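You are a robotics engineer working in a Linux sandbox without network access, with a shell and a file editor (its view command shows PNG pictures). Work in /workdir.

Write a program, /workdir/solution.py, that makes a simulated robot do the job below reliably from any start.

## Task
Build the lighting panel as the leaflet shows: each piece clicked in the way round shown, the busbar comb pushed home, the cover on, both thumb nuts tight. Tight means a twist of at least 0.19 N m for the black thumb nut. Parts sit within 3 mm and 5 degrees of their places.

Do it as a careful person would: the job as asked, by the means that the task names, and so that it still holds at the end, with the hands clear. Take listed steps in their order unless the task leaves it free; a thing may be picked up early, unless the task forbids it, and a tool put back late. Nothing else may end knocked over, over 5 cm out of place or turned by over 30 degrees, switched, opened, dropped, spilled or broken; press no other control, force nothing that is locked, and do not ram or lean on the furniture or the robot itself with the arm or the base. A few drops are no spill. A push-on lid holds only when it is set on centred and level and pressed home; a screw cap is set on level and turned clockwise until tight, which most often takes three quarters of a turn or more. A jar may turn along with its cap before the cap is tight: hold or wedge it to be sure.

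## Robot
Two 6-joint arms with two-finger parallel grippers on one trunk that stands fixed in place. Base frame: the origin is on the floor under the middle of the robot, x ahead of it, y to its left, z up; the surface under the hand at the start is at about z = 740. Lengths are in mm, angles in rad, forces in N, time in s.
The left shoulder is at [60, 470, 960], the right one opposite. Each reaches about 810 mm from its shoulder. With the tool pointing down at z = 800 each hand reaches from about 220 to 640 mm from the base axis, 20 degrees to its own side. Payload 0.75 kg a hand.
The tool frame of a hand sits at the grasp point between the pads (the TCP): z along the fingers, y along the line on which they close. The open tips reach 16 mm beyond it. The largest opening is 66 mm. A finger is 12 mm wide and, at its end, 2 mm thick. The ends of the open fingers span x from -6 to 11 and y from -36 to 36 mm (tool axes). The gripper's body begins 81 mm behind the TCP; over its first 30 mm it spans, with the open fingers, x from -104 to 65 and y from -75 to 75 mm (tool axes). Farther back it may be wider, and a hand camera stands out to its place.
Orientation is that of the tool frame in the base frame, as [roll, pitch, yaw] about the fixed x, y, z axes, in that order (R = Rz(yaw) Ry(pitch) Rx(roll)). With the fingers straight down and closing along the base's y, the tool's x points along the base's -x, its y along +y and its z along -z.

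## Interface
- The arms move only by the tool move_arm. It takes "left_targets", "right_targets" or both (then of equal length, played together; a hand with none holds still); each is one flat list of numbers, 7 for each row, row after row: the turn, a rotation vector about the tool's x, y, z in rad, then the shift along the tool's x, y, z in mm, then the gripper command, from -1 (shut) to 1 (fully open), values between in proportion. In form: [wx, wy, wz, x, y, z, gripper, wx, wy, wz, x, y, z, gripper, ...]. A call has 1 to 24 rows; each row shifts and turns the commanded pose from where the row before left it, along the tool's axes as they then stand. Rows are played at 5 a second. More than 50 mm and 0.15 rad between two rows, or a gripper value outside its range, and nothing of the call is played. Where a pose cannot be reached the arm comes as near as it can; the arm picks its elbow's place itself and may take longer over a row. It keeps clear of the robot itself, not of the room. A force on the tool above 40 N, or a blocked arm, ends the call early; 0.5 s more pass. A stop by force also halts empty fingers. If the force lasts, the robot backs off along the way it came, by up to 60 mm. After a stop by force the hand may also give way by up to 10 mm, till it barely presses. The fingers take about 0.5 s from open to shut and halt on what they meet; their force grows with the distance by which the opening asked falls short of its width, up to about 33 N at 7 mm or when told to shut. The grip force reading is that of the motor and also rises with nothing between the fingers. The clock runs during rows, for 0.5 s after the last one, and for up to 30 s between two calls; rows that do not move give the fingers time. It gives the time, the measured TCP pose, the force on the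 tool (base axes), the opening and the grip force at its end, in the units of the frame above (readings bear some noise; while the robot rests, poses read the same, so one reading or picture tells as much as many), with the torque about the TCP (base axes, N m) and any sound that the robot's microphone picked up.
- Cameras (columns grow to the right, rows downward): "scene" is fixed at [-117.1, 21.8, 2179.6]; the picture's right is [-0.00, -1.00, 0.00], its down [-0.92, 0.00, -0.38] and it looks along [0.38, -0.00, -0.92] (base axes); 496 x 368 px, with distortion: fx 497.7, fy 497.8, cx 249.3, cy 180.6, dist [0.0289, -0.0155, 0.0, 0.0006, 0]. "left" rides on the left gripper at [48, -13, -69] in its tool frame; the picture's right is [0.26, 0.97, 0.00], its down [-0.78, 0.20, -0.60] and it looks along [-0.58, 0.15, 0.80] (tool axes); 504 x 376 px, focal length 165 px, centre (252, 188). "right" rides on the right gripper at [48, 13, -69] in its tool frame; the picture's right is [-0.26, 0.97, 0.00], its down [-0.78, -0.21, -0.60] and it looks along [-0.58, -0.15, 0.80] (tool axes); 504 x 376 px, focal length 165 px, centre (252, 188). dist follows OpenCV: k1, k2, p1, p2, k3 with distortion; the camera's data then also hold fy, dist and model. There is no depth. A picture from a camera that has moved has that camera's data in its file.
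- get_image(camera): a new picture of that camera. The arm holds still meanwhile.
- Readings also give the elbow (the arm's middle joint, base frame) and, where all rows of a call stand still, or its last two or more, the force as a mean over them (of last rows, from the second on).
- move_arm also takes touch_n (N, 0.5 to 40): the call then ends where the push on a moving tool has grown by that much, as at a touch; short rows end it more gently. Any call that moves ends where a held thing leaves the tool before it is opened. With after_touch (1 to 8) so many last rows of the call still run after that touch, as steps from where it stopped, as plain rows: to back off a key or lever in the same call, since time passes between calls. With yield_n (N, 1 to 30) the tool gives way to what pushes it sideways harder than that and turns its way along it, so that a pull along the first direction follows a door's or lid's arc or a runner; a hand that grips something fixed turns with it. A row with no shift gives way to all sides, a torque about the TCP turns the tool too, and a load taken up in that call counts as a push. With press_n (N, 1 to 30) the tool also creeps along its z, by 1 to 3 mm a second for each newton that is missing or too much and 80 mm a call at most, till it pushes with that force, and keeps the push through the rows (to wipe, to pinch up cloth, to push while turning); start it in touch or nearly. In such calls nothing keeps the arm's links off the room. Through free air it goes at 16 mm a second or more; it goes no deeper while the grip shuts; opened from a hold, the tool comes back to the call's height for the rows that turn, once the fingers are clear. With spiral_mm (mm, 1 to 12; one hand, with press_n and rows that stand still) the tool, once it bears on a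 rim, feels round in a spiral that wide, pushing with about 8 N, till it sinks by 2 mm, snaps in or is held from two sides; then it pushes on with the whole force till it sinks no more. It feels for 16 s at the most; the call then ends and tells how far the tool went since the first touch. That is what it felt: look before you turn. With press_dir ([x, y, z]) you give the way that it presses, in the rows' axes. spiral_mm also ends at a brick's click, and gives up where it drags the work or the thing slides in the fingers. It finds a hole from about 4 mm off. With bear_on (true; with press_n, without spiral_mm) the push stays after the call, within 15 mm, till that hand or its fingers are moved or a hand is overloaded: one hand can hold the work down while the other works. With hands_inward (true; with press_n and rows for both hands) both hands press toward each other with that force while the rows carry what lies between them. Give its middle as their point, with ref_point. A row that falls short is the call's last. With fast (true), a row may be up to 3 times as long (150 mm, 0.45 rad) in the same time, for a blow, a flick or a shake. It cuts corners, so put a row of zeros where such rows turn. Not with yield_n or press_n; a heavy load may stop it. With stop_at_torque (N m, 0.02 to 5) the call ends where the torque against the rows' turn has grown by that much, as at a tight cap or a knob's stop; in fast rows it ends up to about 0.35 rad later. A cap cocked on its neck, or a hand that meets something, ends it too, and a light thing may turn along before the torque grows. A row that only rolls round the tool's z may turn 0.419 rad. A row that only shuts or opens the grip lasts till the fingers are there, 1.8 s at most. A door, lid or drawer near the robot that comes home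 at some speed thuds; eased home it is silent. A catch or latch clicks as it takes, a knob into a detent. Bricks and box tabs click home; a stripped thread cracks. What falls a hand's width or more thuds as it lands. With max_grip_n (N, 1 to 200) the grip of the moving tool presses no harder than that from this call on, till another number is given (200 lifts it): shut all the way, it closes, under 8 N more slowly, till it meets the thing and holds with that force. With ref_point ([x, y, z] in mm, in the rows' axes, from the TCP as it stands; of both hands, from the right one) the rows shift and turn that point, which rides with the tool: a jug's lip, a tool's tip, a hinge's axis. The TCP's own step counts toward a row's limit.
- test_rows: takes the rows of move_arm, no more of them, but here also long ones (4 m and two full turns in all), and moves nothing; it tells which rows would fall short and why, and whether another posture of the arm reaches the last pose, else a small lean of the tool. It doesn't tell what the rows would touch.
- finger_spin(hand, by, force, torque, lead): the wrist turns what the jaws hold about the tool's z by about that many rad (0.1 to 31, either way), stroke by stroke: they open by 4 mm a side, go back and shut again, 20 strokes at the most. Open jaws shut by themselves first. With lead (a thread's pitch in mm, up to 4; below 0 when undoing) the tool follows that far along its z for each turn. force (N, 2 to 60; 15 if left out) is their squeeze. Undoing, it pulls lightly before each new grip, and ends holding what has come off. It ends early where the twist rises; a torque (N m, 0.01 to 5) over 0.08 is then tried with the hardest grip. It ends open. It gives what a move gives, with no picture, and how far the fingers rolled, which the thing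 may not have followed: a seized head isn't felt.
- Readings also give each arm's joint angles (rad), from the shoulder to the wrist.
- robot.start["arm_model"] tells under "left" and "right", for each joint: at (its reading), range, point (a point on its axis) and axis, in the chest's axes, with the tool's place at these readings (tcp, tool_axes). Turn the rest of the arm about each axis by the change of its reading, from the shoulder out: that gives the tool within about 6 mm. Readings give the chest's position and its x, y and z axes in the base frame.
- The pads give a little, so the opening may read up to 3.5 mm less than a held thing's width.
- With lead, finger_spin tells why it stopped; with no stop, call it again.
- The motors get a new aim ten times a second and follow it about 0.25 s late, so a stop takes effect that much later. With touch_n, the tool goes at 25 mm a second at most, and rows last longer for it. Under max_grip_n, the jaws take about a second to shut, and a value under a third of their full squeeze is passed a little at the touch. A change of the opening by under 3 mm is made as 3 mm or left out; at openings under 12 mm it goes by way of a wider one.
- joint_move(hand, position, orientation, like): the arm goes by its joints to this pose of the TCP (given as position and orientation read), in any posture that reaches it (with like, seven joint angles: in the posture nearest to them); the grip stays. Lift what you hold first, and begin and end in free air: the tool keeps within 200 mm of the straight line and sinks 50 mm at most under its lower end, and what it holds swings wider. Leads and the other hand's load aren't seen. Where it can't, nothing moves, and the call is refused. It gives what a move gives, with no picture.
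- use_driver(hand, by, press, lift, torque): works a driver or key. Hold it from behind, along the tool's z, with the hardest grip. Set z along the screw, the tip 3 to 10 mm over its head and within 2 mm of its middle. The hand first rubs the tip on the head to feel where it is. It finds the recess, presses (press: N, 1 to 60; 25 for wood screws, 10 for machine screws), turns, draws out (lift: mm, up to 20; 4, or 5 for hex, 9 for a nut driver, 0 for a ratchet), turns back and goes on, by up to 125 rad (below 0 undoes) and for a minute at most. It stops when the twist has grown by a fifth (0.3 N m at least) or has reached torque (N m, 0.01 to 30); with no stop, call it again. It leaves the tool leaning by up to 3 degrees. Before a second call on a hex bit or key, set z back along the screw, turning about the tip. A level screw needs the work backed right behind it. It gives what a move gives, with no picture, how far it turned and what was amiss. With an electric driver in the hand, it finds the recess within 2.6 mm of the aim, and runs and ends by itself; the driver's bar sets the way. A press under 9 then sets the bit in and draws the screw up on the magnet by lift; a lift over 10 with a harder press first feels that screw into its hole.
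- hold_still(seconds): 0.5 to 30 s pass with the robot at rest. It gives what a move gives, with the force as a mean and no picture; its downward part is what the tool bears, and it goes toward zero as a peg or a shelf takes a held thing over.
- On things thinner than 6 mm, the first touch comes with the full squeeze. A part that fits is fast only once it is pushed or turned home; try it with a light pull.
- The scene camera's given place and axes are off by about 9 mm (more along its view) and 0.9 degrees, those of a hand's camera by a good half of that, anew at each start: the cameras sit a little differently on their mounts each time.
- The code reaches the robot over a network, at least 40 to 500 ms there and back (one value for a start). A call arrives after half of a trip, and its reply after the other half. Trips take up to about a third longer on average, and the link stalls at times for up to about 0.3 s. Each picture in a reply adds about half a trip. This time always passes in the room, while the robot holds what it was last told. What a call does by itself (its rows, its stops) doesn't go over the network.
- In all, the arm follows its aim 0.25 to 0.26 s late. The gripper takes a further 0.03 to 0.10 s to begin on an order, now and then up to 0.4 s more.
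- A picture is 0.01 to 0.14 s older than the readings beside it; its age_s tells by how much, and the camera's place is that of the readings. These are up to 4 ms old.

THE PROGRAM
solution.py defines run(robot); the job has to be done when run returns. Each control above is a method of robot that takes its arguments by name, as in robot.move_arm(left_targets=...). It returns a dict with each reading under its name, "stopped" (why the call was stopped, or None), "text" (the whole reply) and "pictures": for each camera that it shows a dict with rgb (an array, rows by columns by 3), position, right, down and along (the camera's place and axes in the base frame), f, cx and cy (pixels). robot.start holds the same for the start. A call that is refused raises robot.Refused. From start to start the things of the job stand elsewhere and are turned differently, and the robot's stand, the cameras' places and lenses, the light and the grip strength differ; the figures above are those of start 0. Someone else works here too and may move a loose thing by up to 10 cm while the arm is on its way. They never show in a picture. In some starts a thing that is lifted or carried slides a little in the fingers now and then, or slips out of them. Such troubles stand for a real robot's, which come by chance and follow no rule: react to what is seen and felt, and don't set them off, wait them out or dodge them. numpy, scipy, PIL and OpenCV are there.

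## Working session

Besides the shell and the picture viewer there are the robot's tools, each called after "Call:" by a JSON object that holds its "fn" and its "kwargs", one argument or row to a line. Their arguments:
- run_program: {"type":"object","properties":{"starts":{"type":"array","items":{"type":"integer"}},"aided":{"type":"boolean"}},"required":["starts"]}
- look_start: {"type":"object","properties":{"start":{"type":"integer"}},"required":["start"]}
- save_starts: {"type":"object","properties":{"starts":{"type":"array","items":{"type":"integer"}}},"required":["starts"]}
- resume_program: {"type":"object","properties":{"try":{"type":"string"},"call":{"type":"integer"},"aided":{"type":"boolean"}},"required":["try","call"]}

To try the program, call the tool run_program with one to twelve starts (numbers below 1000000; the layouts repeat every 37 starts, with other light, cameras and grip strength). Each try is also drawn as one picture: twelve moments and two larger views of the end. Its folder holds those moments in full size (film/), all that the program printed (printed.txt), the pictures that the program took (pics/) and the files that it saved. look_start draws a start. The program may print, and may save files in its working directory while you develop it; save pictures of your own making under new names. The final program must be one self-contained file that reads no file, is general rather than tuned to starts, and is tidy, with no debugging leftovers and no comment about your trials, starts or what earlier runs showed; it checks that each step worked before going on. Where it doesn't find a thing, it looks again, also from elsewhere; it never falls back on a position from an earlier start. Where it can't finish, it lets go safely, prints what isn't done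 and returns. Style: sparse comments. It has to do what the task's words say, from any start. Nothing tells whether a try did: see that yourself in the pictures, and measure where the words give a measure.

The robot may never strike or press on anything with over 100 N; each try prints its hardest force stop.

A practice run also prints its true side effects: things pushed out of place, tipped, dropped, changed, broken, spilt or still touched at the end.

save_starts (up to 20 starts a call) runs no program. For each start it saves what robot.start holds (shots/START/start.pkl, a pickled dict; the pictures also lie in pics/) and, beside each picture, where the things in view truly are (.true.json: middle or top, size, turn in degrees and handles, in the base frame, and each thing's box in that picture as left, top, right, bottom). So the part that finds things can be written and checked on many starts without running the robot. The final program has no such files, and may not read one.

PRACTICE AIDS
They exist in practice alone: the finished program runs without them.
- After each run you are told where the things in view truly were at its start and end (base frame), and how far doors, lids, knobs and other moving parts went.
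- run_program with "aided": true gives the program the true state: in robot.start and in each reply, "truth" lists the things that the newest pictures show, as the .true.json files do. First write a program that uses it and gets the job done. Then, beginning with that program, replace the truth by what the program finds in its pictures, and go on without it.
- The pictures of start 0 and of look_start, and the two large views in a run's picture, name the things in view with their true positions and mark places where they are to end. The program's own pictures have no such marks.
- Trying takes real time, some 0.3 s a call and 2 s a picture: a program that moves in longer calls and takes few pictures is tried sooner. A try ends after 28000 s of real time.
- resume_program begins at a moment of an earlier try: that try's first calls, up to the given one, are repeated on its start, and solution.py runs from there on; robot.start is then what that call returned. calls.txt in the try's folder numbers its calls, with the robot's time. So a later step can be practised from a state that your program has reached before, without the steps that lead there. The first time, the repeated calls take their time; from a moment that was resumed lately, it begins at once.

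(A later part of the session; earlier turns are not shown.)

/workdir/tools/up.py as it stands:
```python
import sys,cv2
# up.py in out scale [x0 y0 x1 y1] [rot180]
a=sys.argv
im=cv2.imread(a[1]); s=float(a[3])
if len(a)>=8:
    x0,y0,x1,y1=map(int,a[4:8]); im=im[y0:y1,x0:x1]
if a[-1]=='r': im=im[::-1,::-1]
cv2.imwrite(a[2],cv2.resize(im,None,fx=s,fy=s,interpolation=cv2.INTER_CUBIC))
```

View /workdir/v/m0.png

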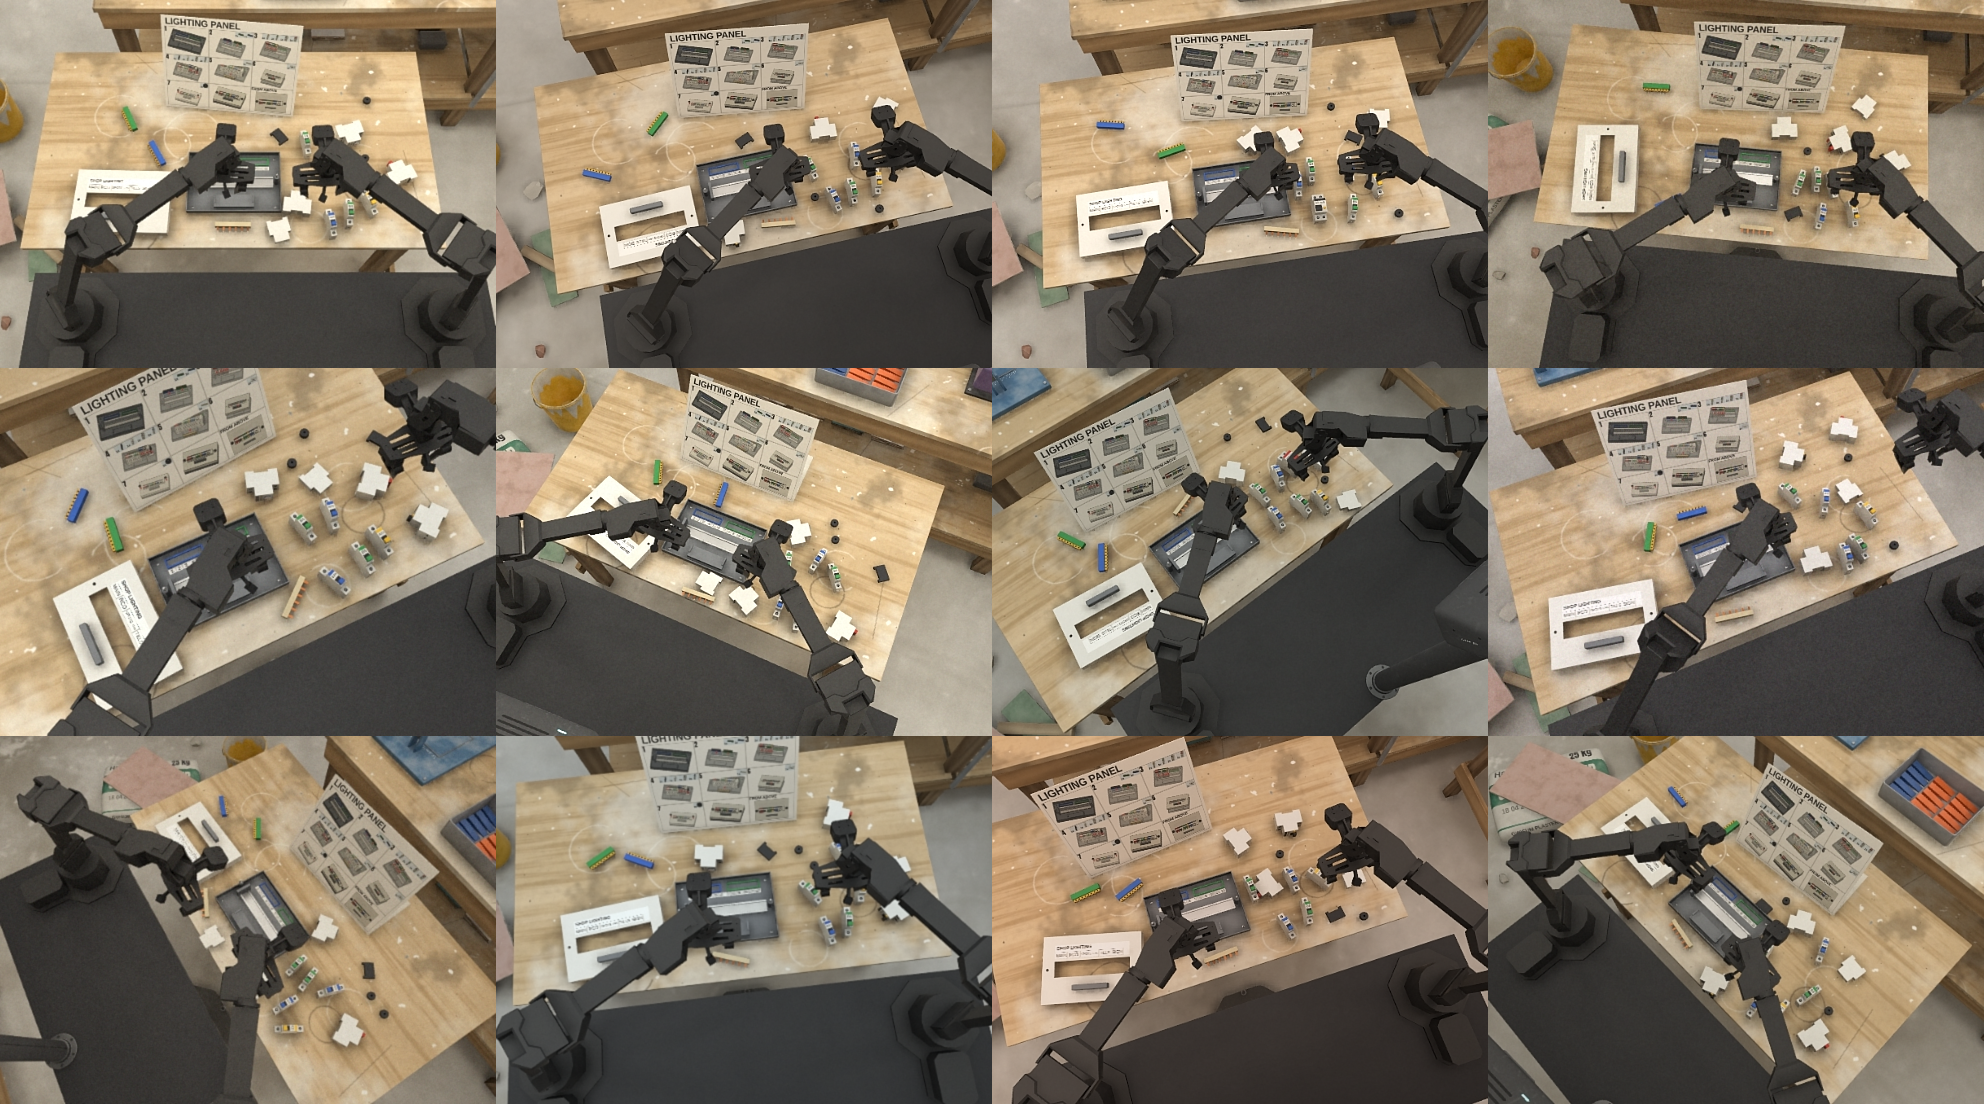

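```bash
cd /workdir
cat > dev0.py <<'E'
import numpy as np, pickle, os
from scipy.spatial.transform import Rotation as Ro
def T(R=None,p=None):
    M=np.eye(4)
    if R is not None: M[:3,:3]=R
    if p is not None: M[:3,3]=p
    return M
def rot(v): return Ro.from_rotvec(v).as_matrix()
def pose(r,h): return T(Ro.from_euler('xyz',r[h+'_orientation']).as_matrix(), r[h+'_position'])
DOWN=np.diag([-1.,1,-1])
def down(yaw=0,tilt=0): return rot([0,0,np.radians(yaw)])@DOWN@rot([0,np.radians(tilt),0])
def rows(A,B,g,step=40,ang=0.14):
    w=Ro.from_matrix(A[:3,:3].T@B[:3,:3]).as_rotvec(); d=B[:3,3]-A[:3,3]
    n=max(1,int(np.ceil(max(np.linalg.norm(w)/ang,np.linalg.norm(d)/step))))
    out=[];R=A[:3,:3]
    for i in range(n):
        out.append([*(w/n),*(R.T@d/n),g]); R=R@rot(w/n)
    return out
class Bot:
    def __init__(s,robot):
        s.r=robot; s.last=robot.start; s.cmd={h:pose(robot.start,h) for h in('left','right')}; s.g={'left':1,'right':1}; s.log=[]
    def go(s,h,B,g=None,step=40,**k):
        if g is not None: s.g[h]=g
        rs=rows(s.cmd[h],B,s.g[h],step)
        for i in range(0,len(rs),24):
            r=s.r.move_arm(**{h+'_targets':[float(x) for q in rs[i:i+24] for x in q]},**k)
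            s.last=r
        s.cmd[h]=B.copy()
        E=np.linalg.inv(B)@pose(r,h)
        print(h,'cmd',B[:3,3].round(1),'got',r[h+'_position'],'rot err',np.degrees(Ro.from_matrix(E[:3,:3]).as_rotvec()).round(1),r['stopped'],r[h+'_ft_force'],r['time_s'],list(r['pictures']))
        return r
    def pic(s,c,tag=''):
        r=s.r.get_image(camera=c)
        s.log.append((tag,c,r,dict(s.last,pictures=None)))
        return r
    def save(s): pickle.dump(s.log,open('log.pkl','wb'))
E
python3 - <<'E'
import pickle,numpy as np
d=pickle.load(open('/workdir/shots/0/start.pkl','rb'))['pictures']['scene']
for u,v in[(166,106),(293,116),(187,211),(282,212),(189,152),(279,152)]:
    r=d['along']+d['right']*(u-d['cx'])/d['f']+d['down']*(v-d['cy'])/d['f']
    print(d['position']+r*(740-d['position'][2])/r[2])
E
cat > solution.py <<'E'
import sys; sys.path.insert(0,'/workdir')
from dev0 import *
def run(robot):
    print(os.getcwd(), [a for a in dir(robot) if not a.startswith('_')])
    b=Bot(robot)
    r=b.go('right',T(down(0),[300,-470,1050]))
    print(r['text']); print({k:v for k,v in r.items() if k not in('text','pictures','truth')})
    r=b.go('left',T(down(0),[300,470,1050]))
    r=b.pic('scene'); print(r.keys()); print(r['text'])
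    for i in range(3): b.go('left',b.cmd['left'])
    b.go('left',T(down(0),[450,150,1050]))
    b.pic('left')
    for p,t in [([620,100,1000],70),([680,200,980],70),([680,100,980],70),([680,0,980],70)]:
        b.go('left',T(down(0,-t),p)); b.pic('left')
    b.save()
E
```

```text
[750.84535789 297.50495682 740.        ]
[ 711.44703859 -125.2184304   740.        ]
[380.34768895 210.65515102 740.        ]
[376.31297599 -79.41768298 740.        ]
[580.22770039 213.26454066 740.        ]
[579.41921272 -75.48105357 740.        ]
```

```bash
cd /workdir; sed -i 's/for p,t in .*/for p,t in [([600,100,930],30),([660,200,950],35),([660,90,950],35),([640,-20,950],35),([640,-20,860],30),([650,90,860],30),([660,200,860],30),([520,80,900],0),([440,80,860],0)]:/' solution.py
```

```text
(no output)
```

Call:
{"fn": "run_program", "kwargs": {
  "starts": [0],
  "aided": true
}}

```text
start 0: the program ran to its end; ended at 23 s after 26 calls; force stops 0; side effects: none; picture: runs/004_start0/film.png
truly, at the start (base frame, mm): busbar comb middle [332.0, 77.0, 748.0], turned 89.0 degrees; white panel cover middle [408.0, 410.0, 766.0], turned -91.0 degrees; blue neutral bar middle [574.0, 322.0, 748.0], turned -150.0 degrees; green earth bar middle [698.0, 419.0, 748.0], turned -154.0 degrees; red main switch middle [504.0, -431.0, 758.0], turned 16.0 degrees; black earth leakage trip middle [407.0, -116.0, 758.0], turned -13.0 degrees; green breaker middle [367.0, -265.0, 778.0], turned -91.0 degrees; green breaker middle [597.0, -148.0, 778.0], turned -80.0 degrees; yellow breaker middle [398.0, -327.0, 778.0], turned -68.0 degrees; blue breaker middle [334.0, -210.0, 778.0], turned -81.0 degrees; blue breaker middle [521.0, -268.0, 778.0], turned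 -107.0 degrees; grey time switch middle [634.0, -293.0, 758.0], turned -170.0 degrees; white blanking piece middle [320.0, -61.0, 749.0], turned -166.0 degrees; black end stop middle [636.0, -68.0, 745.0], turned -52.0 degrees; black thumb nut middle [766.0, -360.0, 748.0], turned 75.0 degrees; black thumb nut middle [555.0, -335.0, 748.0], turned 175.0 degrees
truly, at the end (base frame, mm): busbar comb middle [332.0, 77.0, 748.0], turned 89.0 degrees; white panel cover middle [408.0, 410.0, 766.0], turned -91.0 degrees; blue neutral bar middle [574.0, 322.0, 748.0], turned -150.0 degrees; green earth bar middle [698.0, 419.0, 748.0], turned -154.0 degrees; red main switch middle [504.0, -431.0, 758.0], turned 16.0 degrees; black earth leakage trip middle [407.0, -116.0, 758.0], turned -13.0 degrees; green breaker middle [367.0, -265.0, 778.0], turned -91.0 degrees; green breaker middle [597.0, -148.0, 778.0], turned -80.0 degrees; yellow breaker middle [398.0, -327.0, 778.0], turned -68.0 degrees; blue breaker middle [334.0, -210.0, 778.0], turned -81.0 degrees; blue breaker middle [521.0, -268.0, 778.0], turned -107.0 degrees; grey time switch middle [634.0, -293.0, 758.0], turned -170.0 degrees; white blanking piece middle [320.0, -61.0, 749.0], turned -166.0 degrees; black end stop middle [636.0, -68.0, 745.0], turned -52.0 degrees; black thumb nut middle [766.0, -360.0, 748.0], turned 75.0 degrees; black thumb nut middle [555.0, -335.0, 748.0], turned 175.0 degrees
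sition: [-0.0, -0.0, 960.0]
chest axes: [[1.0, 0.0, 0.0], [0.0, 1.0, 0.0], [0.0, 0.0, 1.0]]
{'stopped': None, 'time_s': 2.5, 'left_position': [341.9, 88.8, 1020.7], 'left_orientation': [3.122, -0.014, 3.136], 'left_ft_force': [-2.2, 2.4, -1.8], 'left_torque': [-0.04, 0.02, 0.0], 'left_width': 66.0, 'left_gripper_force': 0.0, 'left_joint angles': [0.934, 0.429, 0.0, 1.1, 0.0, 1.637, 0.929], 'left_elbow': [166.0, 325.8, 1208.1], 'right_position': [298.7, -469.6, 1048.4], 'right_orientation': [3.126, -0.002, 3.137], 'right_ft_force': [4.4, 0.2, 1.7], 'right_torque': [-0.02, 0.09, -0.03], 'right_width': 66.0, 'right_gripper_force': 0.1, 'right_joint angles': [-0.012, -0.396, 0.0, 2.005, 0.016, 1.534, -0.007], 'right_elbow': [-1.1, -469.0, 1260.0], "right joints allow a turn about the tool's z of": [2.967, -2.967], 'chest position': [-0.0, -0.0, 960.0], 'chest axes': [[1.0, 0.0, 0.0], [0.0, 1.0, 0.0], [0.0, 0.0, 1.0]]}
left cmd [ 300.  470. 1050.] got [299.4, 469.6, 1048.2] rot err [ 1.  -0.  -0.2] None [3.7, -0.4, 0.6] 5.1 []
dict_keys(['stopped', 'text', 'taken', 'truth', 'pictures'])
taken
left cmd [ 300.  470. 1050.] got [298.9, 469.7, 1047.9] rot err [1.  0.1 0. ] None [3.3, 0.3, 0.9] 6.1 []
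left cmd [ 300.  470. 1050.] got [298.8, 469.7, 1047.9] rot err [1.  0.1 0. ] None [3.7, -1.2, 0.6] 6.9 []
left cmd [ 300.  470. 1050.] got [298.8, 469.7, 1047.8] rot err [ 1.   0.1 -0.1] None [3.5, -0.3, 0.6] 7.7 []
left cmd [ 450.  150. 1050.] got [447.0, 152.0, 1051.0] rot err [0.2 0.5 0.3] None [-6.1, 4.8, -3.1] 10.1 []
left cmd [600. 100. 930.] got [598.1, 101.1, 927.1] rot err [-0.4  1.3 -0.1] None [-7.7, 7.7, -0.9] 12.0 []
left cmd [660. 200. 950.] got [660.9, 200.6, 933.9] rot err [-0.4  1.6 -0.6] None [10.0, -6.1, 0.2] 13.3 []
left cmd [660.  90. 950.] got [657.9, 139.5, 951.9] rot err [0.7 0.4 0.1] None [-3.8, 2.8, 0.5] 14.6 []
left cmd [640. -20. 950.] got [658.5, 140.2, 934.6] rot err [-0.1  1.4  0.4] None [1.1, -0.8, -2.7] 15.6 []
left cmd [640. -20. 860.] got [655.2, 138.8, 864.3] rot err [0.5 0.4 0.3] None [-11.6, 8.3, 0.9] 17.1 []
left cmd [650.  90. 860.] got [666.4, 253.5, 845.0] rot err [-0.3  2.  -0.4] None [10.2, -3.5, -2.0] 18.5 []
left cmd [660. 200. 860.] got [677.1, 362.6, 845.9] rot err [ 0.4  1.7 -0.6] None [8.1, -1.9, -1.7] 19.9 []
left cmd [520.  80. 900.] got [537.5, 242.4, 884.7] rot err [-0.   1.4  0.6] None [-2.1, 0.2, -2.6] 21.6 []
left cmd [440.  80. 860.] got [460.1, 243.1, 854.5] rot err [0.1 0.8 0.3] None [5.5, -2.9, -1.5] 23.1 []
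```

```bash
cd /workdir; ls runs/004_start0 runs/004_start0/pics; cat runs/004_start0/calls.txt | cut -c1-220 | head -30; head -c 2500 runs/004_start0/printed.txt; python3 tools/up.py runs/004_start0/pics/004_left.png v/a.png 3 r;  python3 tools/up.py runs/004_start0/pics/003_left.png v/b.png 3 r
```

```text
runs/004_start0:
calls.txt
film
film.png
log.pkl
pics
printed.txt
solution.py

runs/004_start0/pics:
000_left.json
000_left.png
000_right.json
000_right.png
000_scene.json
000_scene.png
004_scene.json
004_scene.png
009_left.json
009_left.png
012_left.json
012_left.png
014_left.json
014_left.png
016_left.json
016_left.png
019_left.json
019_left.png
021_left.json
021_left.png
023_left.json
023_left.png
025_left.json
025_left.png
028_left.json
028_left.png
030_left.json
030_left.png
1 2.5 s move_arm
2 5.1 s move_arm
3 5.2 s get_image
4 6.1 s move_arm
5 6.9 s move_arm
6 7.7 s move_arm
7 10.1 s move_arm
8 10.3 s get_image
9 12.0 s move_arm
10 12.1 s get_image
11 13.3 s move_arm
12 13.5 s get_image
13 14.6 s move_arm
14 14.7 s get_image
15 15.6 s move_arm
16 15.7 s get_image
17 17.1 s move_arm
18 17.2 s get_image
19 18.5 s move_arm
20 18.6 s get_image
21 19.9 s move_arm
22 20.0 s get_image
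23 21.6 s move_arm
24 21.8 s get_image
25 23.1 s move_arm
26 23.2 s get_image
/workdir/runs/004_start0 ['Refused', 'start']
right cmd [ 300. -470. 1050.] got [298.7, -469.6, 1048.4] rot err [-0.9  0.1  0.3] None [4.4, 0.2, 1.7] 2.5 []
time_s: 2.5
left_position: [341.9, 88.8, 1020.7]
left_orientation: [3.122, -0.014, 3.136]
left_ft_force: [-2.2, 2.4, -1.8]
left_torque: [-0.04, 0.02, 0.0]
left_width: 66.0
left_gripper_force: 0.0
left_joint angles: [0.934, 0.429, 0.0, 1.1, 0.0, 1.637, 0.929]
left_elbow: [166.0, 325.8, 1208.1]
right_position: [298.7, -469.6, 1048.4]
right_orientation: [3.126, -0.002, 3.137]
right_ft_force: [4.4, 0.2, 1.7]
right_torque: [-0.02, 0.09, -0.03]
right_width: 66.0
right_gripper_force: 0.1
right_joint angles: [-0.012, -0.396, 0.0, 2.005, 0.016, 1.534, -0.007]
right_elbow: [-1.1, -469.0, 1260.0]
right joints allow a turn about the tool's z of: [2.967, -2.967]
chest position: [-0.0, -0.0, 960.0]
chest axes: [[1.0, 0.0, 0.0], [0.0, 1.0, 0.0], [0.0, 0.0, 1.0]]
{'stopped': None, 'time_s': 2.5, 'left_position': [341.9, 88.8, 1020.7], 'left_orientation': [3.122, -0.014, 3.136], 'left_ft_force': [-2.2, 2.4, -1.8], 'left_torque': [-0.04, 0.02, 0.0], 'left_width': 66.0, 'left_gripper_force': 0.0, 'left_joint angles': [0.934, 0.429, 0.0, 1.1, 0.0, 1.637, 0.929], 'left_elbow': [166.0, 325.8, 1208.1], 'right_position': [298.7, -469.6, 1048.4], 'right_orientation': [3.126, -0.002, 3.137], 'right_ft_force': [4.4, 0.2, 1.7], 'right_torque': [-0.02, 0.09, -0.03], 'right_width': 66.0, 'right_gripper_force': 0.1, 'right_joint angles': [-0.012, -0.396, 0.0, 2.005, 0.016, 1.534, -0.007], 'right_elbow': [-1.1, -469.0, 1260.0], "right joints allow a turn about the tool's z of": [2.967, -2.967], 'chest position': [-0.0, -0.0, 960.0], 'chest axes': [[1.0, 0.0, 0.0], [0.0, 1.0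, 0.0], [0.0, 0.0, 1.0]]}
left cmd [ 300.  470. 1050.] got [299.4, 469.6, 1048.2] rot err [ 1.  -0.  -0.2] None [3.7, -0.4, 0.6] 5.1 []
dict_keys(['stopped', 'text', 'taken', 'truth', 'pictures'])
taken
left cmd [ 300.  470. 1050.] got [298.9, 469.7, 1047.9] rot err [1.  0.1 0. ] None [3.3, 0.3, 0.9] 6.1 []
left cmd [ 300.  470. 1050.] got [298.8, 469.7, 1047.9] rot err [1.  0.1 0. ] None [3.7, -1.2, 0.6] 6.9 []
left cmd [ 300.  470. 1050.] got [298.8, 469.7, 1047.8] rot err [ 1.   0.1 -0.1] None [3.5, -0.3, 0.6] 7.7 []
left cmd [ 450.  150. 1050.] got [447.0, 152.0, 1051.0] rot err [0.2 0.5 0.3] None [-6.1, 4.8, -3.1] 10.1 []
left cmd [600. 100. 930.] got [598.1, 101.1, 927.1] rot err [-0.4  1.3 -0.1] None [-7.7, 7.7, -0.9] 12.0 []
left cmd [660. 200. 950.] got [6[ WARN:0@0.010] global loadsave.cpp:275 findDecoder imread_('runs/004_start0/pics/004_left.png'): can't open/read file: check file path/integrity
Traceback (most recent call last):
  File "/workdir/tools/up.py", line 7, in <module>
    if a[-1]=='r': im=im[::-1,::-1]
                      ~~^^^^^^^^^^^
TypeError: 'NoneType' object is not subscriptable
[ WARN:0@0.008] global loadsave.cpp:275 findDecoder imread_('runs/004_start0/pics/003_left.png'): can't open/read file: check file path/integrity
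Traceback (most recent call last):
  File "/workdir/tools/up.py", line 7, in <module>
    if a[-1]=='r': im=im[::-1,::-1]
                      ~~^^^^^^^^^^^
TypeError: 'NoneType' object is not subscriptable
```

View /workdir/runs/004_start0/film.png

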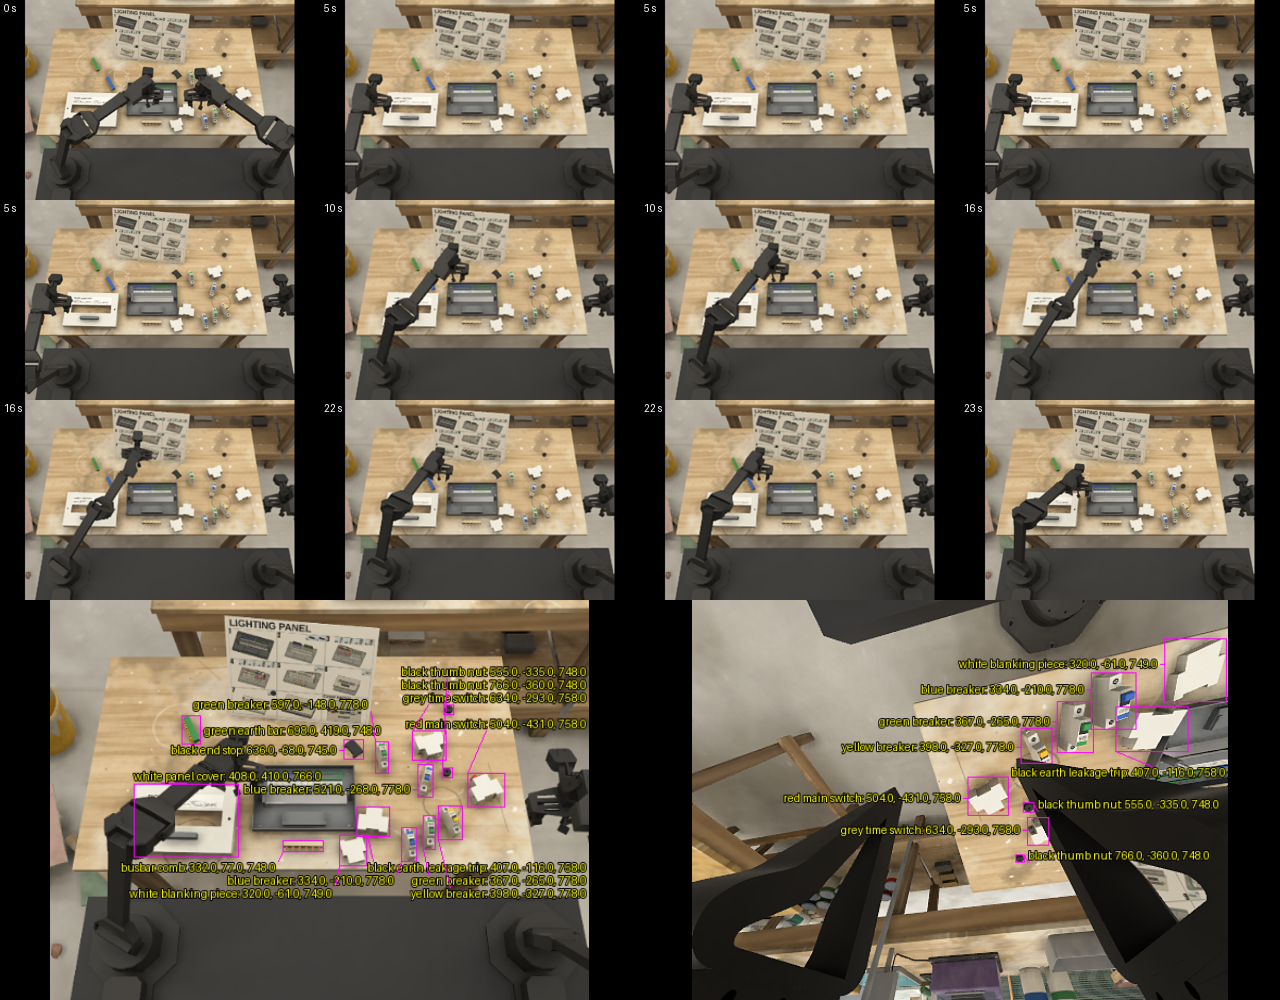

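```bash
cd /workdir; python3 tools/up.py runs/004_start0/pics/016_left.png v/a.png 3.5 r;  python3 tools/up.py runs/004_start0/pics/021_left.png v/b.png 3.5 r; python3 - <<'E'
import pickle
L=pickle.load(open('runs/004_start0/log.pkl','rb'))
print(L[4][3]['text'])
E
```

```text
time_s: 14.6
left_position: [657.9, 139.5, 951.9]
left_orientation: [-3.131, 0.604, 3.14]
left_ft_force: [-3.8, 2.8, 0.5]
left_torque: [-0.04, -0.04, -0.03]
left_width: 66.0
left_gripper_force: 0.1
left_joint angles: [0.595, 1.086, 0.0, 0.253, -0.326, 1.293, 0.597]
left_elbow: [303.0, 306.1, 1047.1]
left hand out of reach, approached as far as the arm can: row 2 (row 2: the arm is stretched; short by 18.0 mm and 0.0 rad)
right_position: [297.4, -469.6, 1047.1]
right_orientation: [3.124, -0.003, 3.137]
right_ft_force: [2.2, -0.4, 1.0]
right_torque: [0.0, 0.02, -0.02]
right_width: 66.0
right_gripper_force: 0.1
right_joint angles: [-0.014, -0.398, 0.0, 2.011, 0.017, 1.534, -0.009]
right_elbow: [-1.1, -469.0, 1260.0]
left joints allow a turn about the tool's z of: [3.665, -2.443]
chest position: [-0.0, -0.0, 960.0]
chest axes: [[1.0, 0.0, 0.0], [0.0, 1.0, 0.0], [0.0, 0.0, 1.0]]
```

View /workdir/v/a.png

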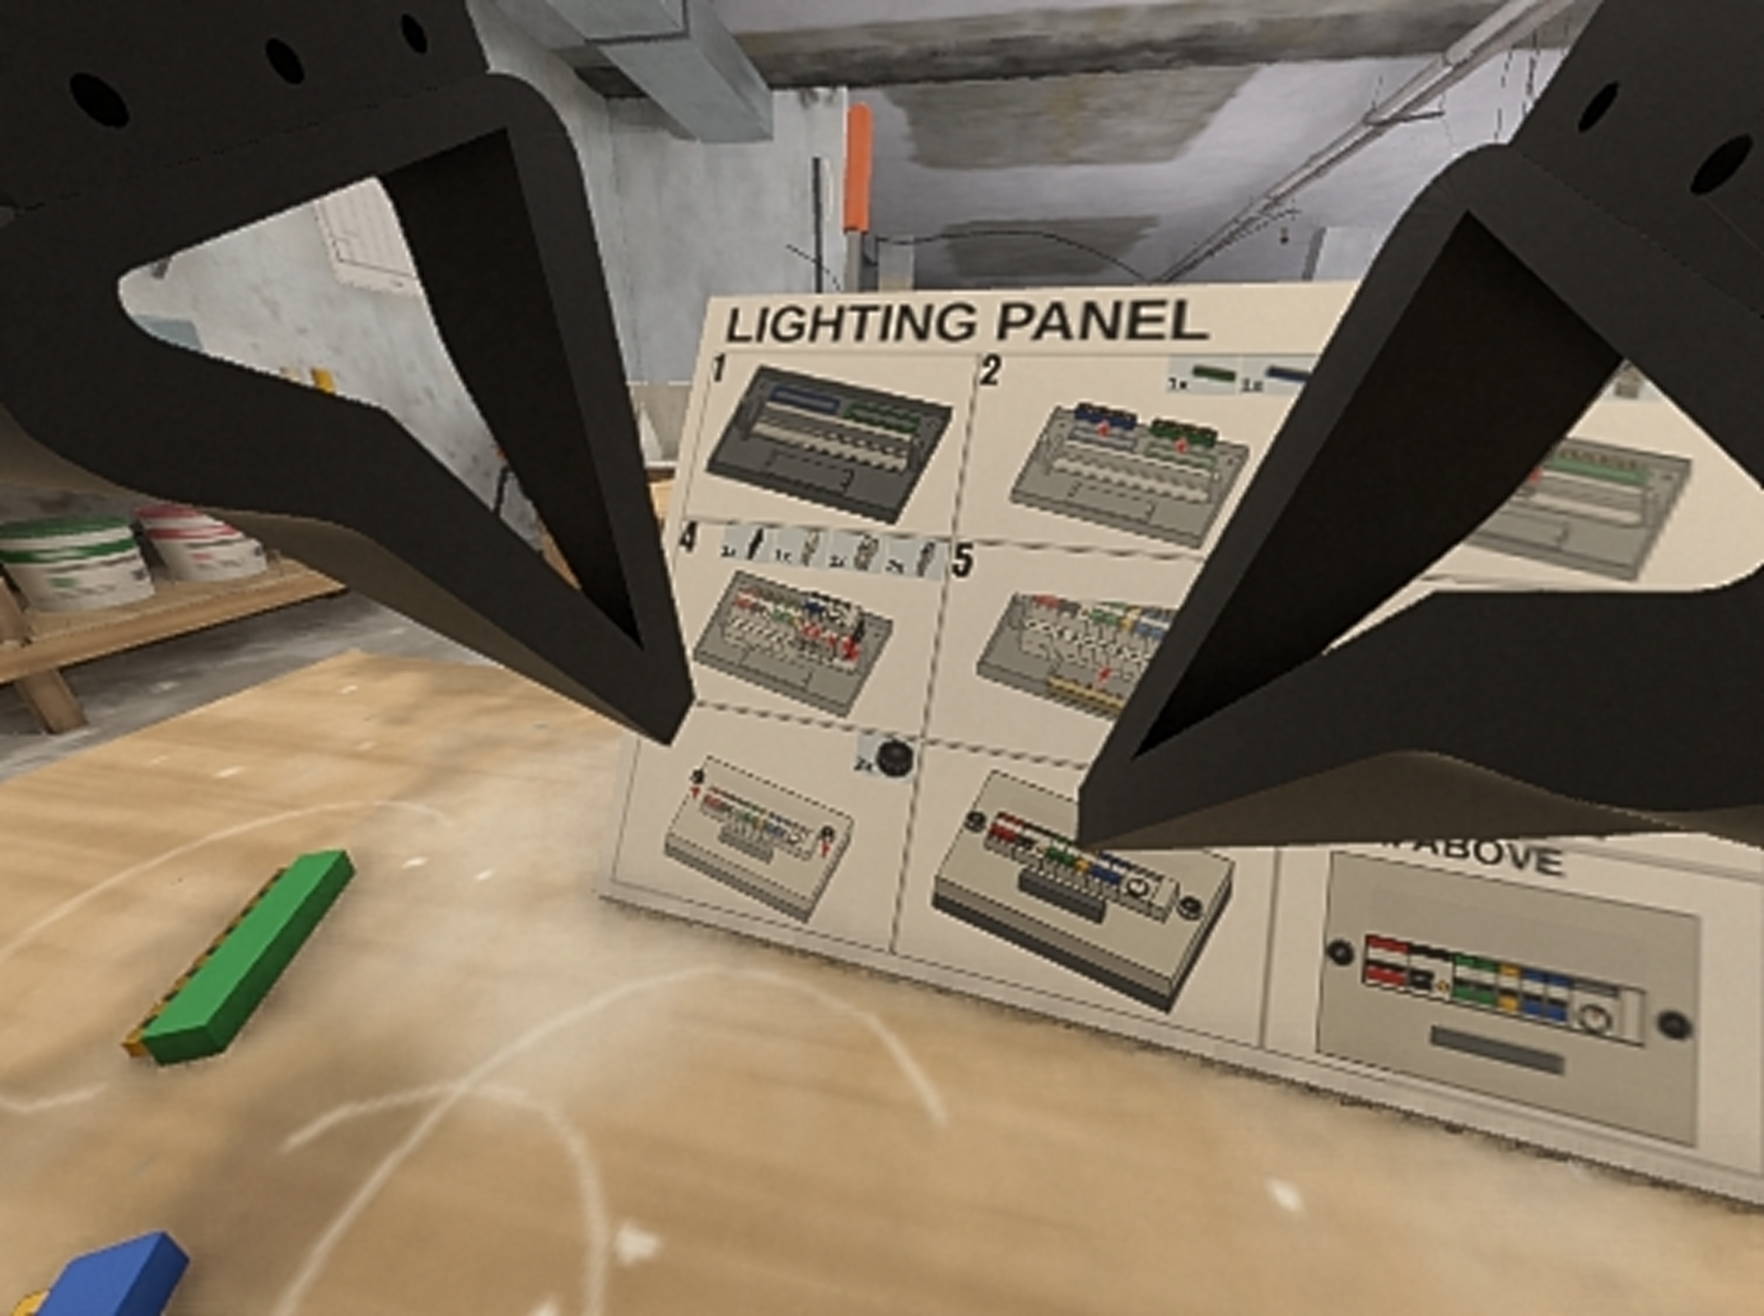

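```bash
cd /workdir
python3 - <<'E'
import pickle,numpy as np
from scipy.spatial.transform import Rotation as Ro
np.set_printoptions(precision=3,suppress=True,linewidth=150)
def fk(m,q):
    M=np.eye(4)
    for i in range(7):
        a=np.array(m['axis'][i]); 
        if not a.any(): continue
        R=Ro.from_rotvec(a/np.linalg.norm(a)*(q[i]-m['at'][i])).as_matrix(); p=np.array(m['point'][i])
        A=np.eye(4);A[:3,:3]=R;A[:3,3]=p-R@p; M=M@A
    E=np.eye(4);E[:3,:3]=np.array(m['tool_axes']).T;E[:3,3]=m['tcp']
    return M@E,M
for s in [0,1,5,8,11,20]:
    d=pickle.load(open(f'shots/{s}/start.pkl','rb'))
    print(s,d['chest position'],d['chest axes'][0],d['left_position'],d['right_position'])
    for h in('left','right'):
        m=d['arm_model'][h]
        P=[]
        for i in range(7):
            q=[0]*i+m['at'][i:]
            M=fk(m,q)[1]; P.append((M[:3,:3]@m['point'][i]+M[:3,3],M[:3,:3]@m['axis'][i]))
        if s<2:
            for p in P: print('   ',*p)
        print(h,fk(m,[0]*7)[0][:3].ravel())
        c=d['pictures'][h]; R=Ro.from_euler('xyz',d[h+'_orientation']).as_matrix()
        print('  cam',R.T@(c['position']-d[h+'_position']),R.T@c['right'],R.T@c['along'],c['f'],c['cx'],c['cy'],c.get('dist'))
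    c=d['pictures']['scene']; print(c['position'],c['f'],c['rgb'].shape)
L=pickle.load(open('runs/004_start0/log.pkl','rb'))
m=pickle.load(open(f'shots/0/start.pkl','rb'))['arm_model']['left']
for l in L: print(fk(m,l[3]['left_joint angles'])[0][:3,3]+[0,0,960]-l[3]['left_position'])
E
```

```text
0 [-0.0, -0.0, 960.0] [1.0, 0.0, 0.0] [341.8, 88.3, 1020.4] [323.0, -142.9, 1051.2]
    [ 60.  470.  -48.1] [ 0.  0. -1.]
    [ 60. 470.   0.] [-0.  1.  0.]
    [ 60. 470.   0.] [0. 0. 0.]
    [119.569 469.976 300.022] [-0.  1.  0.]
    [119.533 470.026 499.954] [ 0.  0. -1.]
    [119.519 469.992 600.001] [-0.  1.  0.]
    [119.473 469.978 704.825] [ 0.  0. -1.]
left [  1.      0.001  -0.001 119.395  -0.001   1.     -0.    469.997   0.001   0.      1.    799.748]
  cam [ 46.904 -11.444 -68.537] [ 0.256  0.967 -0.001] [-0.576  0.154  0.803] 165.2 252.0 188.0 None
    [  60. -470.  -48.] [0. 0. 1.]
    [  60. -470.   -0.] [-0.  1.  0.]
    [  60. -470.   -0.] [0. 0. 0.]
    [ 119.599 -470.007  299.991] [-0.  1.  0.]
    [ 119.636 -469.992  499.988] [ 0. -0.  1.]
    [ 119.603 -469.977  599.919] [-0.  1.  0.]
    [ 119.57  -470.016  704.636] [0. 0. 1.]
right [   1.      -0.001   -0.001  119.551    0.001    1.      -0.    -470.033    0.001   -0.       1.     799.652]
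  cam [ 47.368  12.807 -70.217] [-0.256  0.967  0.   ] [-0.576 -0.152  0.803] 165.2 252.0 188.0 None
[-117.1   21.8 2179.6] 497.7 (368, 496, 3)
1 [-0.0, 0.1, 960.0] [1.0, 0.0, 0.0] [347.0, 63.8, 1009.0] [299.0, -189.0, 1092.6]
    [ 60.  470.  -48.1] [ 0.  0. -1.]
    [ 60. 470.   0.] [0. 1. 0.]
    [ 60. 470.   0.] [0. 0. 0.]
    [119.598 470.017 300.045] [ 0.  1. -0.]
    [119.641 470.008 499.986] [-0. -0. -1.]
    [119.665 469.974 599.997] [-0.  1. -0.]
    [119.633 469.974 704.725] [-0. -0. -1.]
left [  1.      0.001  -0.001 119.564  -0.001   1.      0.    470.023   0.001  -0.      1.    799.751]
  cam [ 47.078 -13.914 -68.733] [0.256 0.967 0.001] [-0.577  0.152  0.803] 165.2 252.0 188.0 None
    [  60. -470.  -48.] [0. 0. 1.]
    [  60. -470.    0.] [-0.  1.  0.]
    [  60. -470.    0.] [0. 0. 0.]
    [ 119.562 -470.047  299.972] [-0.  1. -0.]
    [ 119.556 -469.989  499.997] [-0.  0.  1.]
    [ 119.54  -469.986  599.902] [ 0.  1. -0.]
    [ 119.516 -469.995  704.62 ] [-0. -0.  1.]
right [   1.      -0.001   -0.001  119.398    0.001    1.      -0.    -469.934    0.001   -0.       1.     799.635]
  cam [ 48.056  12.077 -70.22 ] [-0.257  0.967  0.   ] [-0.576 -0.153  0.803] 165.2 252.0 188.0 None
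[   5.1  216.1 2274. ] 497.7 (368, 496, 3)
5 [0.1, -0.0, 959.9] [1.0, 0.0, 0.0] [324.7, 140.0, 1045.4] [322.4, -145.3, 1051.6]
left [  1.      0.001  -0.001 119.315  -0.001   1.      0.    469.941   0.001  -0.      1.    799.7  ]
  cam [ 48.881 -13.959 -68.879] [0.257 0.966 0.   ] [-0.577  0.153  0.803] 165.2 252.0 188.0 None
right [   1.      -0.001   -0.001  119.54     0.001    1.      -0.    -470.015    0.001   -0.       1.     799.811]
  cam [ 48.065  12.914 -70.01 ] [-0.257  0.966  0.002] [-0.577 -0.155  0.802] 165.2 252.0 188.0 None
[ -46.9 -260.9 2221.5] 497.7 (368, 496, 3)
8 [0.1, 0.1, 960.1] [1.0, 0.0, 0.0] [271.4, 100.4, 1079.9] [324.7, -139.7, 1056.8]
left [  1.      0.001  -0.001 119.501  -0.001   1.     -0.    469.976   0.001  -0.      1.    799.778]
  cam [ 46.104 -13.396 -68.222] [ 0.256  0.967 -0.001] [-0.578  0.154  0.802] 165.2 252.0 188.0 None
right [   1.      -0.001   -0.001  119.686    0.001    1.      -0.    -470.03     0.001   -0.       1.     799.77 ]
  cam [ 47.673  12.347 -70.381] [-0.257  0.967  0.   ] [-0.577 -0.153  0.802] 165.2 252.0 188.0 None
[ 228.1 -279.1 1859.8] 355.8 (368, 496, 3)
11 [0.1, -0.1, 960.0] [1.0, -0.0002, 0.0] [342.4, 241.2, 1092.7] [285.7, -35.7, 1048.8]
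left [  1.      0.001  -0.001 119.417  -0.001   1.      0.    469.969   0.001  -0.      1.    799.827]
  cam [ 47.51  -14.541 -68.653] [ 0.255  0.967 -0.001] [-0.577  0.153  0.803] 165.2 252.0 188.0 None
right [   1.      -0.001   -0.001  119.373    0.001    1.       0.    -469.943    0.001   -0.       1.     799.804]
  cam [ 47.868  12.218 -70.297] [-0.257  0.967 -0.001] [-0.577 -0.153  0.802] 165.2 252.0 188.0 None
[  54.5 -227.4 2176.7] 481.2 (368, 496, 3)
20 [-0.0, -0.1, 960.1] [1.0, 0.0, 0.0] [351.3, 36.5, 1006.1] [400.8, -362.5, 1015.8]
left [  1.      0.001  -0.001 119.469  -0.001   1.      0.    469.965   0.001   0.      1.    799.825]
  cam [ 47.251 -11.193 -68.258] [ 0.257  0.966 -0.002] [-0.575  0.155  0.803] 165.2 252.0 188.0 None
right [   1.      -0.001   -0.001  119.436    0.001    1.      -0.    -470.02     0.001    0.       1.     799.801]
  cam [ 47.585  12.733 -70.087] [-0.257  0.967 -0.001] [-0.575 -0.152  0.804] 165.2 252.0 188.0 None
[ 164.4   50.9 1971.8] 443.3 (368, 496, 3)
[ 0.038  0.378 -0.022]
[ 0.131 -0.011 -0.097]
[0.443 0.571 0.499]
[0.238 0.472 0.083]
[ 0.066  0.182 -0.295]
[ 0.077 -0.12   0.424]
[-0.009  0.078  0.675]
[0.26  0.25  0.015]
[ 0.003 -0.37   0.063]
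[-0.209 -0.346 -0.045]
[-0.301 -0.264  0.058]
```

```bash
cd /workdir; cat > dev0.py <<'E'
import numpy as np, pickle, os, time
from scipy.spatial.transform import Rotation as Ro
def T(R=None,p=None):
    M=np.eye(4)
    if R is not None: M[:3,:3]=R
    if p is not None: M[:3,3]=p
    return M
def rot(v): return Ro.from_rotvec(v).as_matrix()
def Rz(a): return rot([0,0,a])
def Ry(a): return rot([0,a,0])
def Rx(a): return rot([a,0,0])
D=np.pi/180
def pose(r,h): return T(Ro.from_euler('xyz',r[h+'_orientation']).as_matrix(), r[h+'_position'])
DOWN=np.diag([-1.,1,-1])
def down(yaw=0,tilt=0,roll=0): return Rz(yaw*D)@DOWN@Ry(-tilt*D)@Rx(roll*D)
SH={'left':np.array([60,470,960.]),'right':np.array([60,-470,960.])}
L1=np.hypot(59.55,300);OFF=np.arctan2(59.55,300)
def ik(h,M,reach=600):
    W=M[:3,3]-199.8*M[:3,2]-SH[h]; d=np.linalg.norm(W)
    if d>reach or d<150: return None
    a1=np.arctan2(W[1],W[0]); e=np.arccos((d*d-L1*L1-9e4)/(600*L1))
    up=np.arctan2(np.hypot(W[0],W[1]),W[2])-np.arctan2(300*np.sin(e),L1+300*np.cos(e))
    q2=up-OFF;q4=e+OFF
    R=(Rz(a1)@Ry(q2+q4)).T@M[:3,:3]
    q=np.array([a1,q2,q4,np.arctan2(R[1,2],R[0,2]),np.arccos(np.clip(R[2,2],-1,1)),np.arctan2(R[2,1],-R[2,0])])
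    if q2>1.19 or q2<-1.7 or q[4]>2.15 or q[4]<0.15 or abs(q[3])>2.9 or abs(q[5])>2.9: return None
    return q
def fk(h,q):
    R=Rz(q[0])@Ry(q[1]); p=SH[h]+R@[59.55,0,300]; R=R@Ry(q[2]); p=p+R[:,2]*300
    R=R@Rz(q[3])@Ry(q[4])@Rz(q[5]); return T(R,p+199.8*R[:,2])
def joints(r,h):
    q=np.array(r[h+'_joint angles'])[[0,1,3,4,5,6]]
    if h=='left': q[[0,3,5]]*=-1
    return q
def rows(A,B,g,step=40,ang=0.14):
    w=Ro.from_matrix(A[:3,:3].T@B[:3,:3]).as_rotvec(); d=B[:3,3]-A[:3,3]
    n=max(1,int(np.ceil(max(np.linalg.norm(w)/ang,np.linalg.norm(d)/step))))
    out=[];R=A[:3,:3]
    for i in range(n):
        out.append([*(w/n),*(R.T@d/n),g]); R=R@rot(w/n)
    return out
class Bot:
    def __init__(s,robot):
        s.r=robot; s.last=robot.start; s.cmd={h:pose(robot.start,h) for h in('left','right')}; s.g={'left':1,'right':1}; s.log=[]; s.moves=[]; s.verbose=False
    def path(s,h,Ps,g=None,step=45,**k):
        if g is not None: s.g[h]=g
        rs=[];A=s.cmd[h]
        for B in Ps: rs+=rows(A,B,s.g[h],step); A=B
        for i in range(0,len(rs),24):
            r=s.r.move_arm(**{h+'_targets':[float(x) for q in rs[i:i+24] for x in q]},**k)
            s.last=r
            if r['stopped'] or 'out of reach' in r['text']: print('!!',r['stopped'],[l for l in r['text'].split('\n') if 'reach' in l])
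        s.cmd[h]=B.copy()
        s.moves.append((h,[p.copy() for p in Ps],r))
        E=np.linalg.inv(B)@pose(r,h)
        if s.verbose: print(h,'cmd',B[:3,3].round(1),'got',r[h+'_position'],'rot err',np.degrees(Ro.from_matrix(E[:3,:3]).as_rotvec()).round(1),r['stopped'],r[h+'_ft_force'],r['time_s'])
        return r
    def go(s,h,B,**k): return s.path(h,[B],**k)
    def jpath(s,h,A,B):
        qa,qb=ik(h,A,605.8),ik(h,B,605.8)
        n=int(np.ceil(np.abs(qb-qa).max()/0.12))+1
        return [fk(h,qa+(qb-qa)*t) for t in np.linspace(0,1,n+1)[1:]]
    def jgo(s,h,B,**k): return s.path(h,s.jpath(h,s.cmd[h],B),**k)
    def pic(s,c,tag=''):
        r=s.r.get_image(camera=c)
        s.log.append((tag,c,r,dict(s.last,pictures=None)))
        return r
    def save(s): pickle.dump(s.log,open('log.pkl','wb')); pickle.dump(s.moves,open('moves.pkl','wb'))
E
cat > solution.py <<'E'
import sys; sys.path.insert(0,'/workdir')
from dev0 import *
def lookpose(h,tgt,dist,yaw,tilt,off=25):
    # target sits in the picture between the camera's foot and the fingertips
    R=down(yaw,tilt)
    c=np.array([48,-13 if h=='left' else 13,-69.])
    d=np.array([-np.sin(off*D),0,np.cos(off*D)])
    return T(R,np.array(tgt)-R@(c+d*dist))
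def run(robot):
    b=Bot(robot); t0=time.time()
    b.jgo('right',T(down(0),[250,-620,1100]))
    b.jgo('left',T(down(0),[250,620,1100]))
    b.pic('scene')
    def visit(h,tag,tgt,dist,yaw,tilt,off=15,zmin=850):
        B=lookpose(h,tgt,dist,yaw,tilt,off)
        if ik(h,B) is None or B[2,3]<zmin: print('skip',tag,yaw,tilt,B[:3,3].round()); return
        b.jgo(h,B); b.pic(h,tag)
    b.jgo('left',T(down(0),[400,300,1000]))
    for p,t,y in [([690,230,1000],55,-10),([690,110,990],55,-25),([690,230,900],45,-10),([690,110,900],45,-25)]:
        B=T(down(y,t),p)
        if ik('left',B) is None: print('skip',p); continue
        b.jgo('left',B); b.pic('left','leaf')
    b.jgo('left',T(down(0),[450,300,950]))
    for a in [([480,170,750],190,0,0),([420,100,750],190,0,0),([540,150,750],190,-30,15),([480,150,750],180,-60,15),([480,100,750],180,-90,15),([480,100,750],260,-45,10),([480,170,750],170,45,0),([440,170,750],170,100,0),([420,120,750],170,-150,0)]:
        visit('left','base',*a,zmin=830)
    b.jgo('left',T(down(0),[350,150,950]))
    for a in [(130,0,0),(130,-90,10),(130,90,0),(130,-160,0),(140,-45,25)]: visit('left','comb',[332,77,748],*a,zmin=790)
    b.jgo('left',T(down(0),[450,300,950]))
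    for a in [(140,0,0),(140,-90,10),(140,90,0),(140,150,-10),(140,-60,25)]: visit('left','bar',[574,322,748],*a,zmin=790)
    b.jgo('left',T(down(0),[450,400,950]))
    for a in [(260,0,0),(260,-90,10),(260,90,10),(250,150,0),(200,0,30)]: visit('left','cover',[408,410,770],*a,zmin=850)
    b.jgo('left',T(down(0),[250,620,1100]))
    b.jgo('right',T(down(0),[400,-300,1000]))
    for p,t,y in [([680,-30,990],55,25),([670,-30,900],45,25)]:
        B=T(down(y,t),p)
        if ik('right',B) is None: print('skip',p); continue
        b.jgo('right',B); b.pic('right','leaf')
    b.jgo('right',T(down(0),[450,-200,1000]))
    for a in [([480,-40,750],200,0,0),([480,-20,750],200,60,15),([540,-20,750],200,30,20),([440,0,750],200,100,10)]:
        visit('right','base',*a,zmin=850)
    for n,p,dist in [('main',[504,-431,758],170),('trip',[407,-116,758],180),('breaker',[521,-268,790],160),('time',[634,-293,758],180),('blank',[320,-61,749],170),('stop',[636,-68,745],170),('nut',[555,-335,748],160)]:
        b.jgo('right',T(down(0),[450,-250,950]))
        for yaw,tilt in [(0,0),(90,15),(-70,15),(160,10),(30,30)]: visit('right',n,p,dist,yaw,tilt,zmin=835)
    b.save(); print(len(b.log),time.time()-t0)
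E
```

```text
(no output)
```

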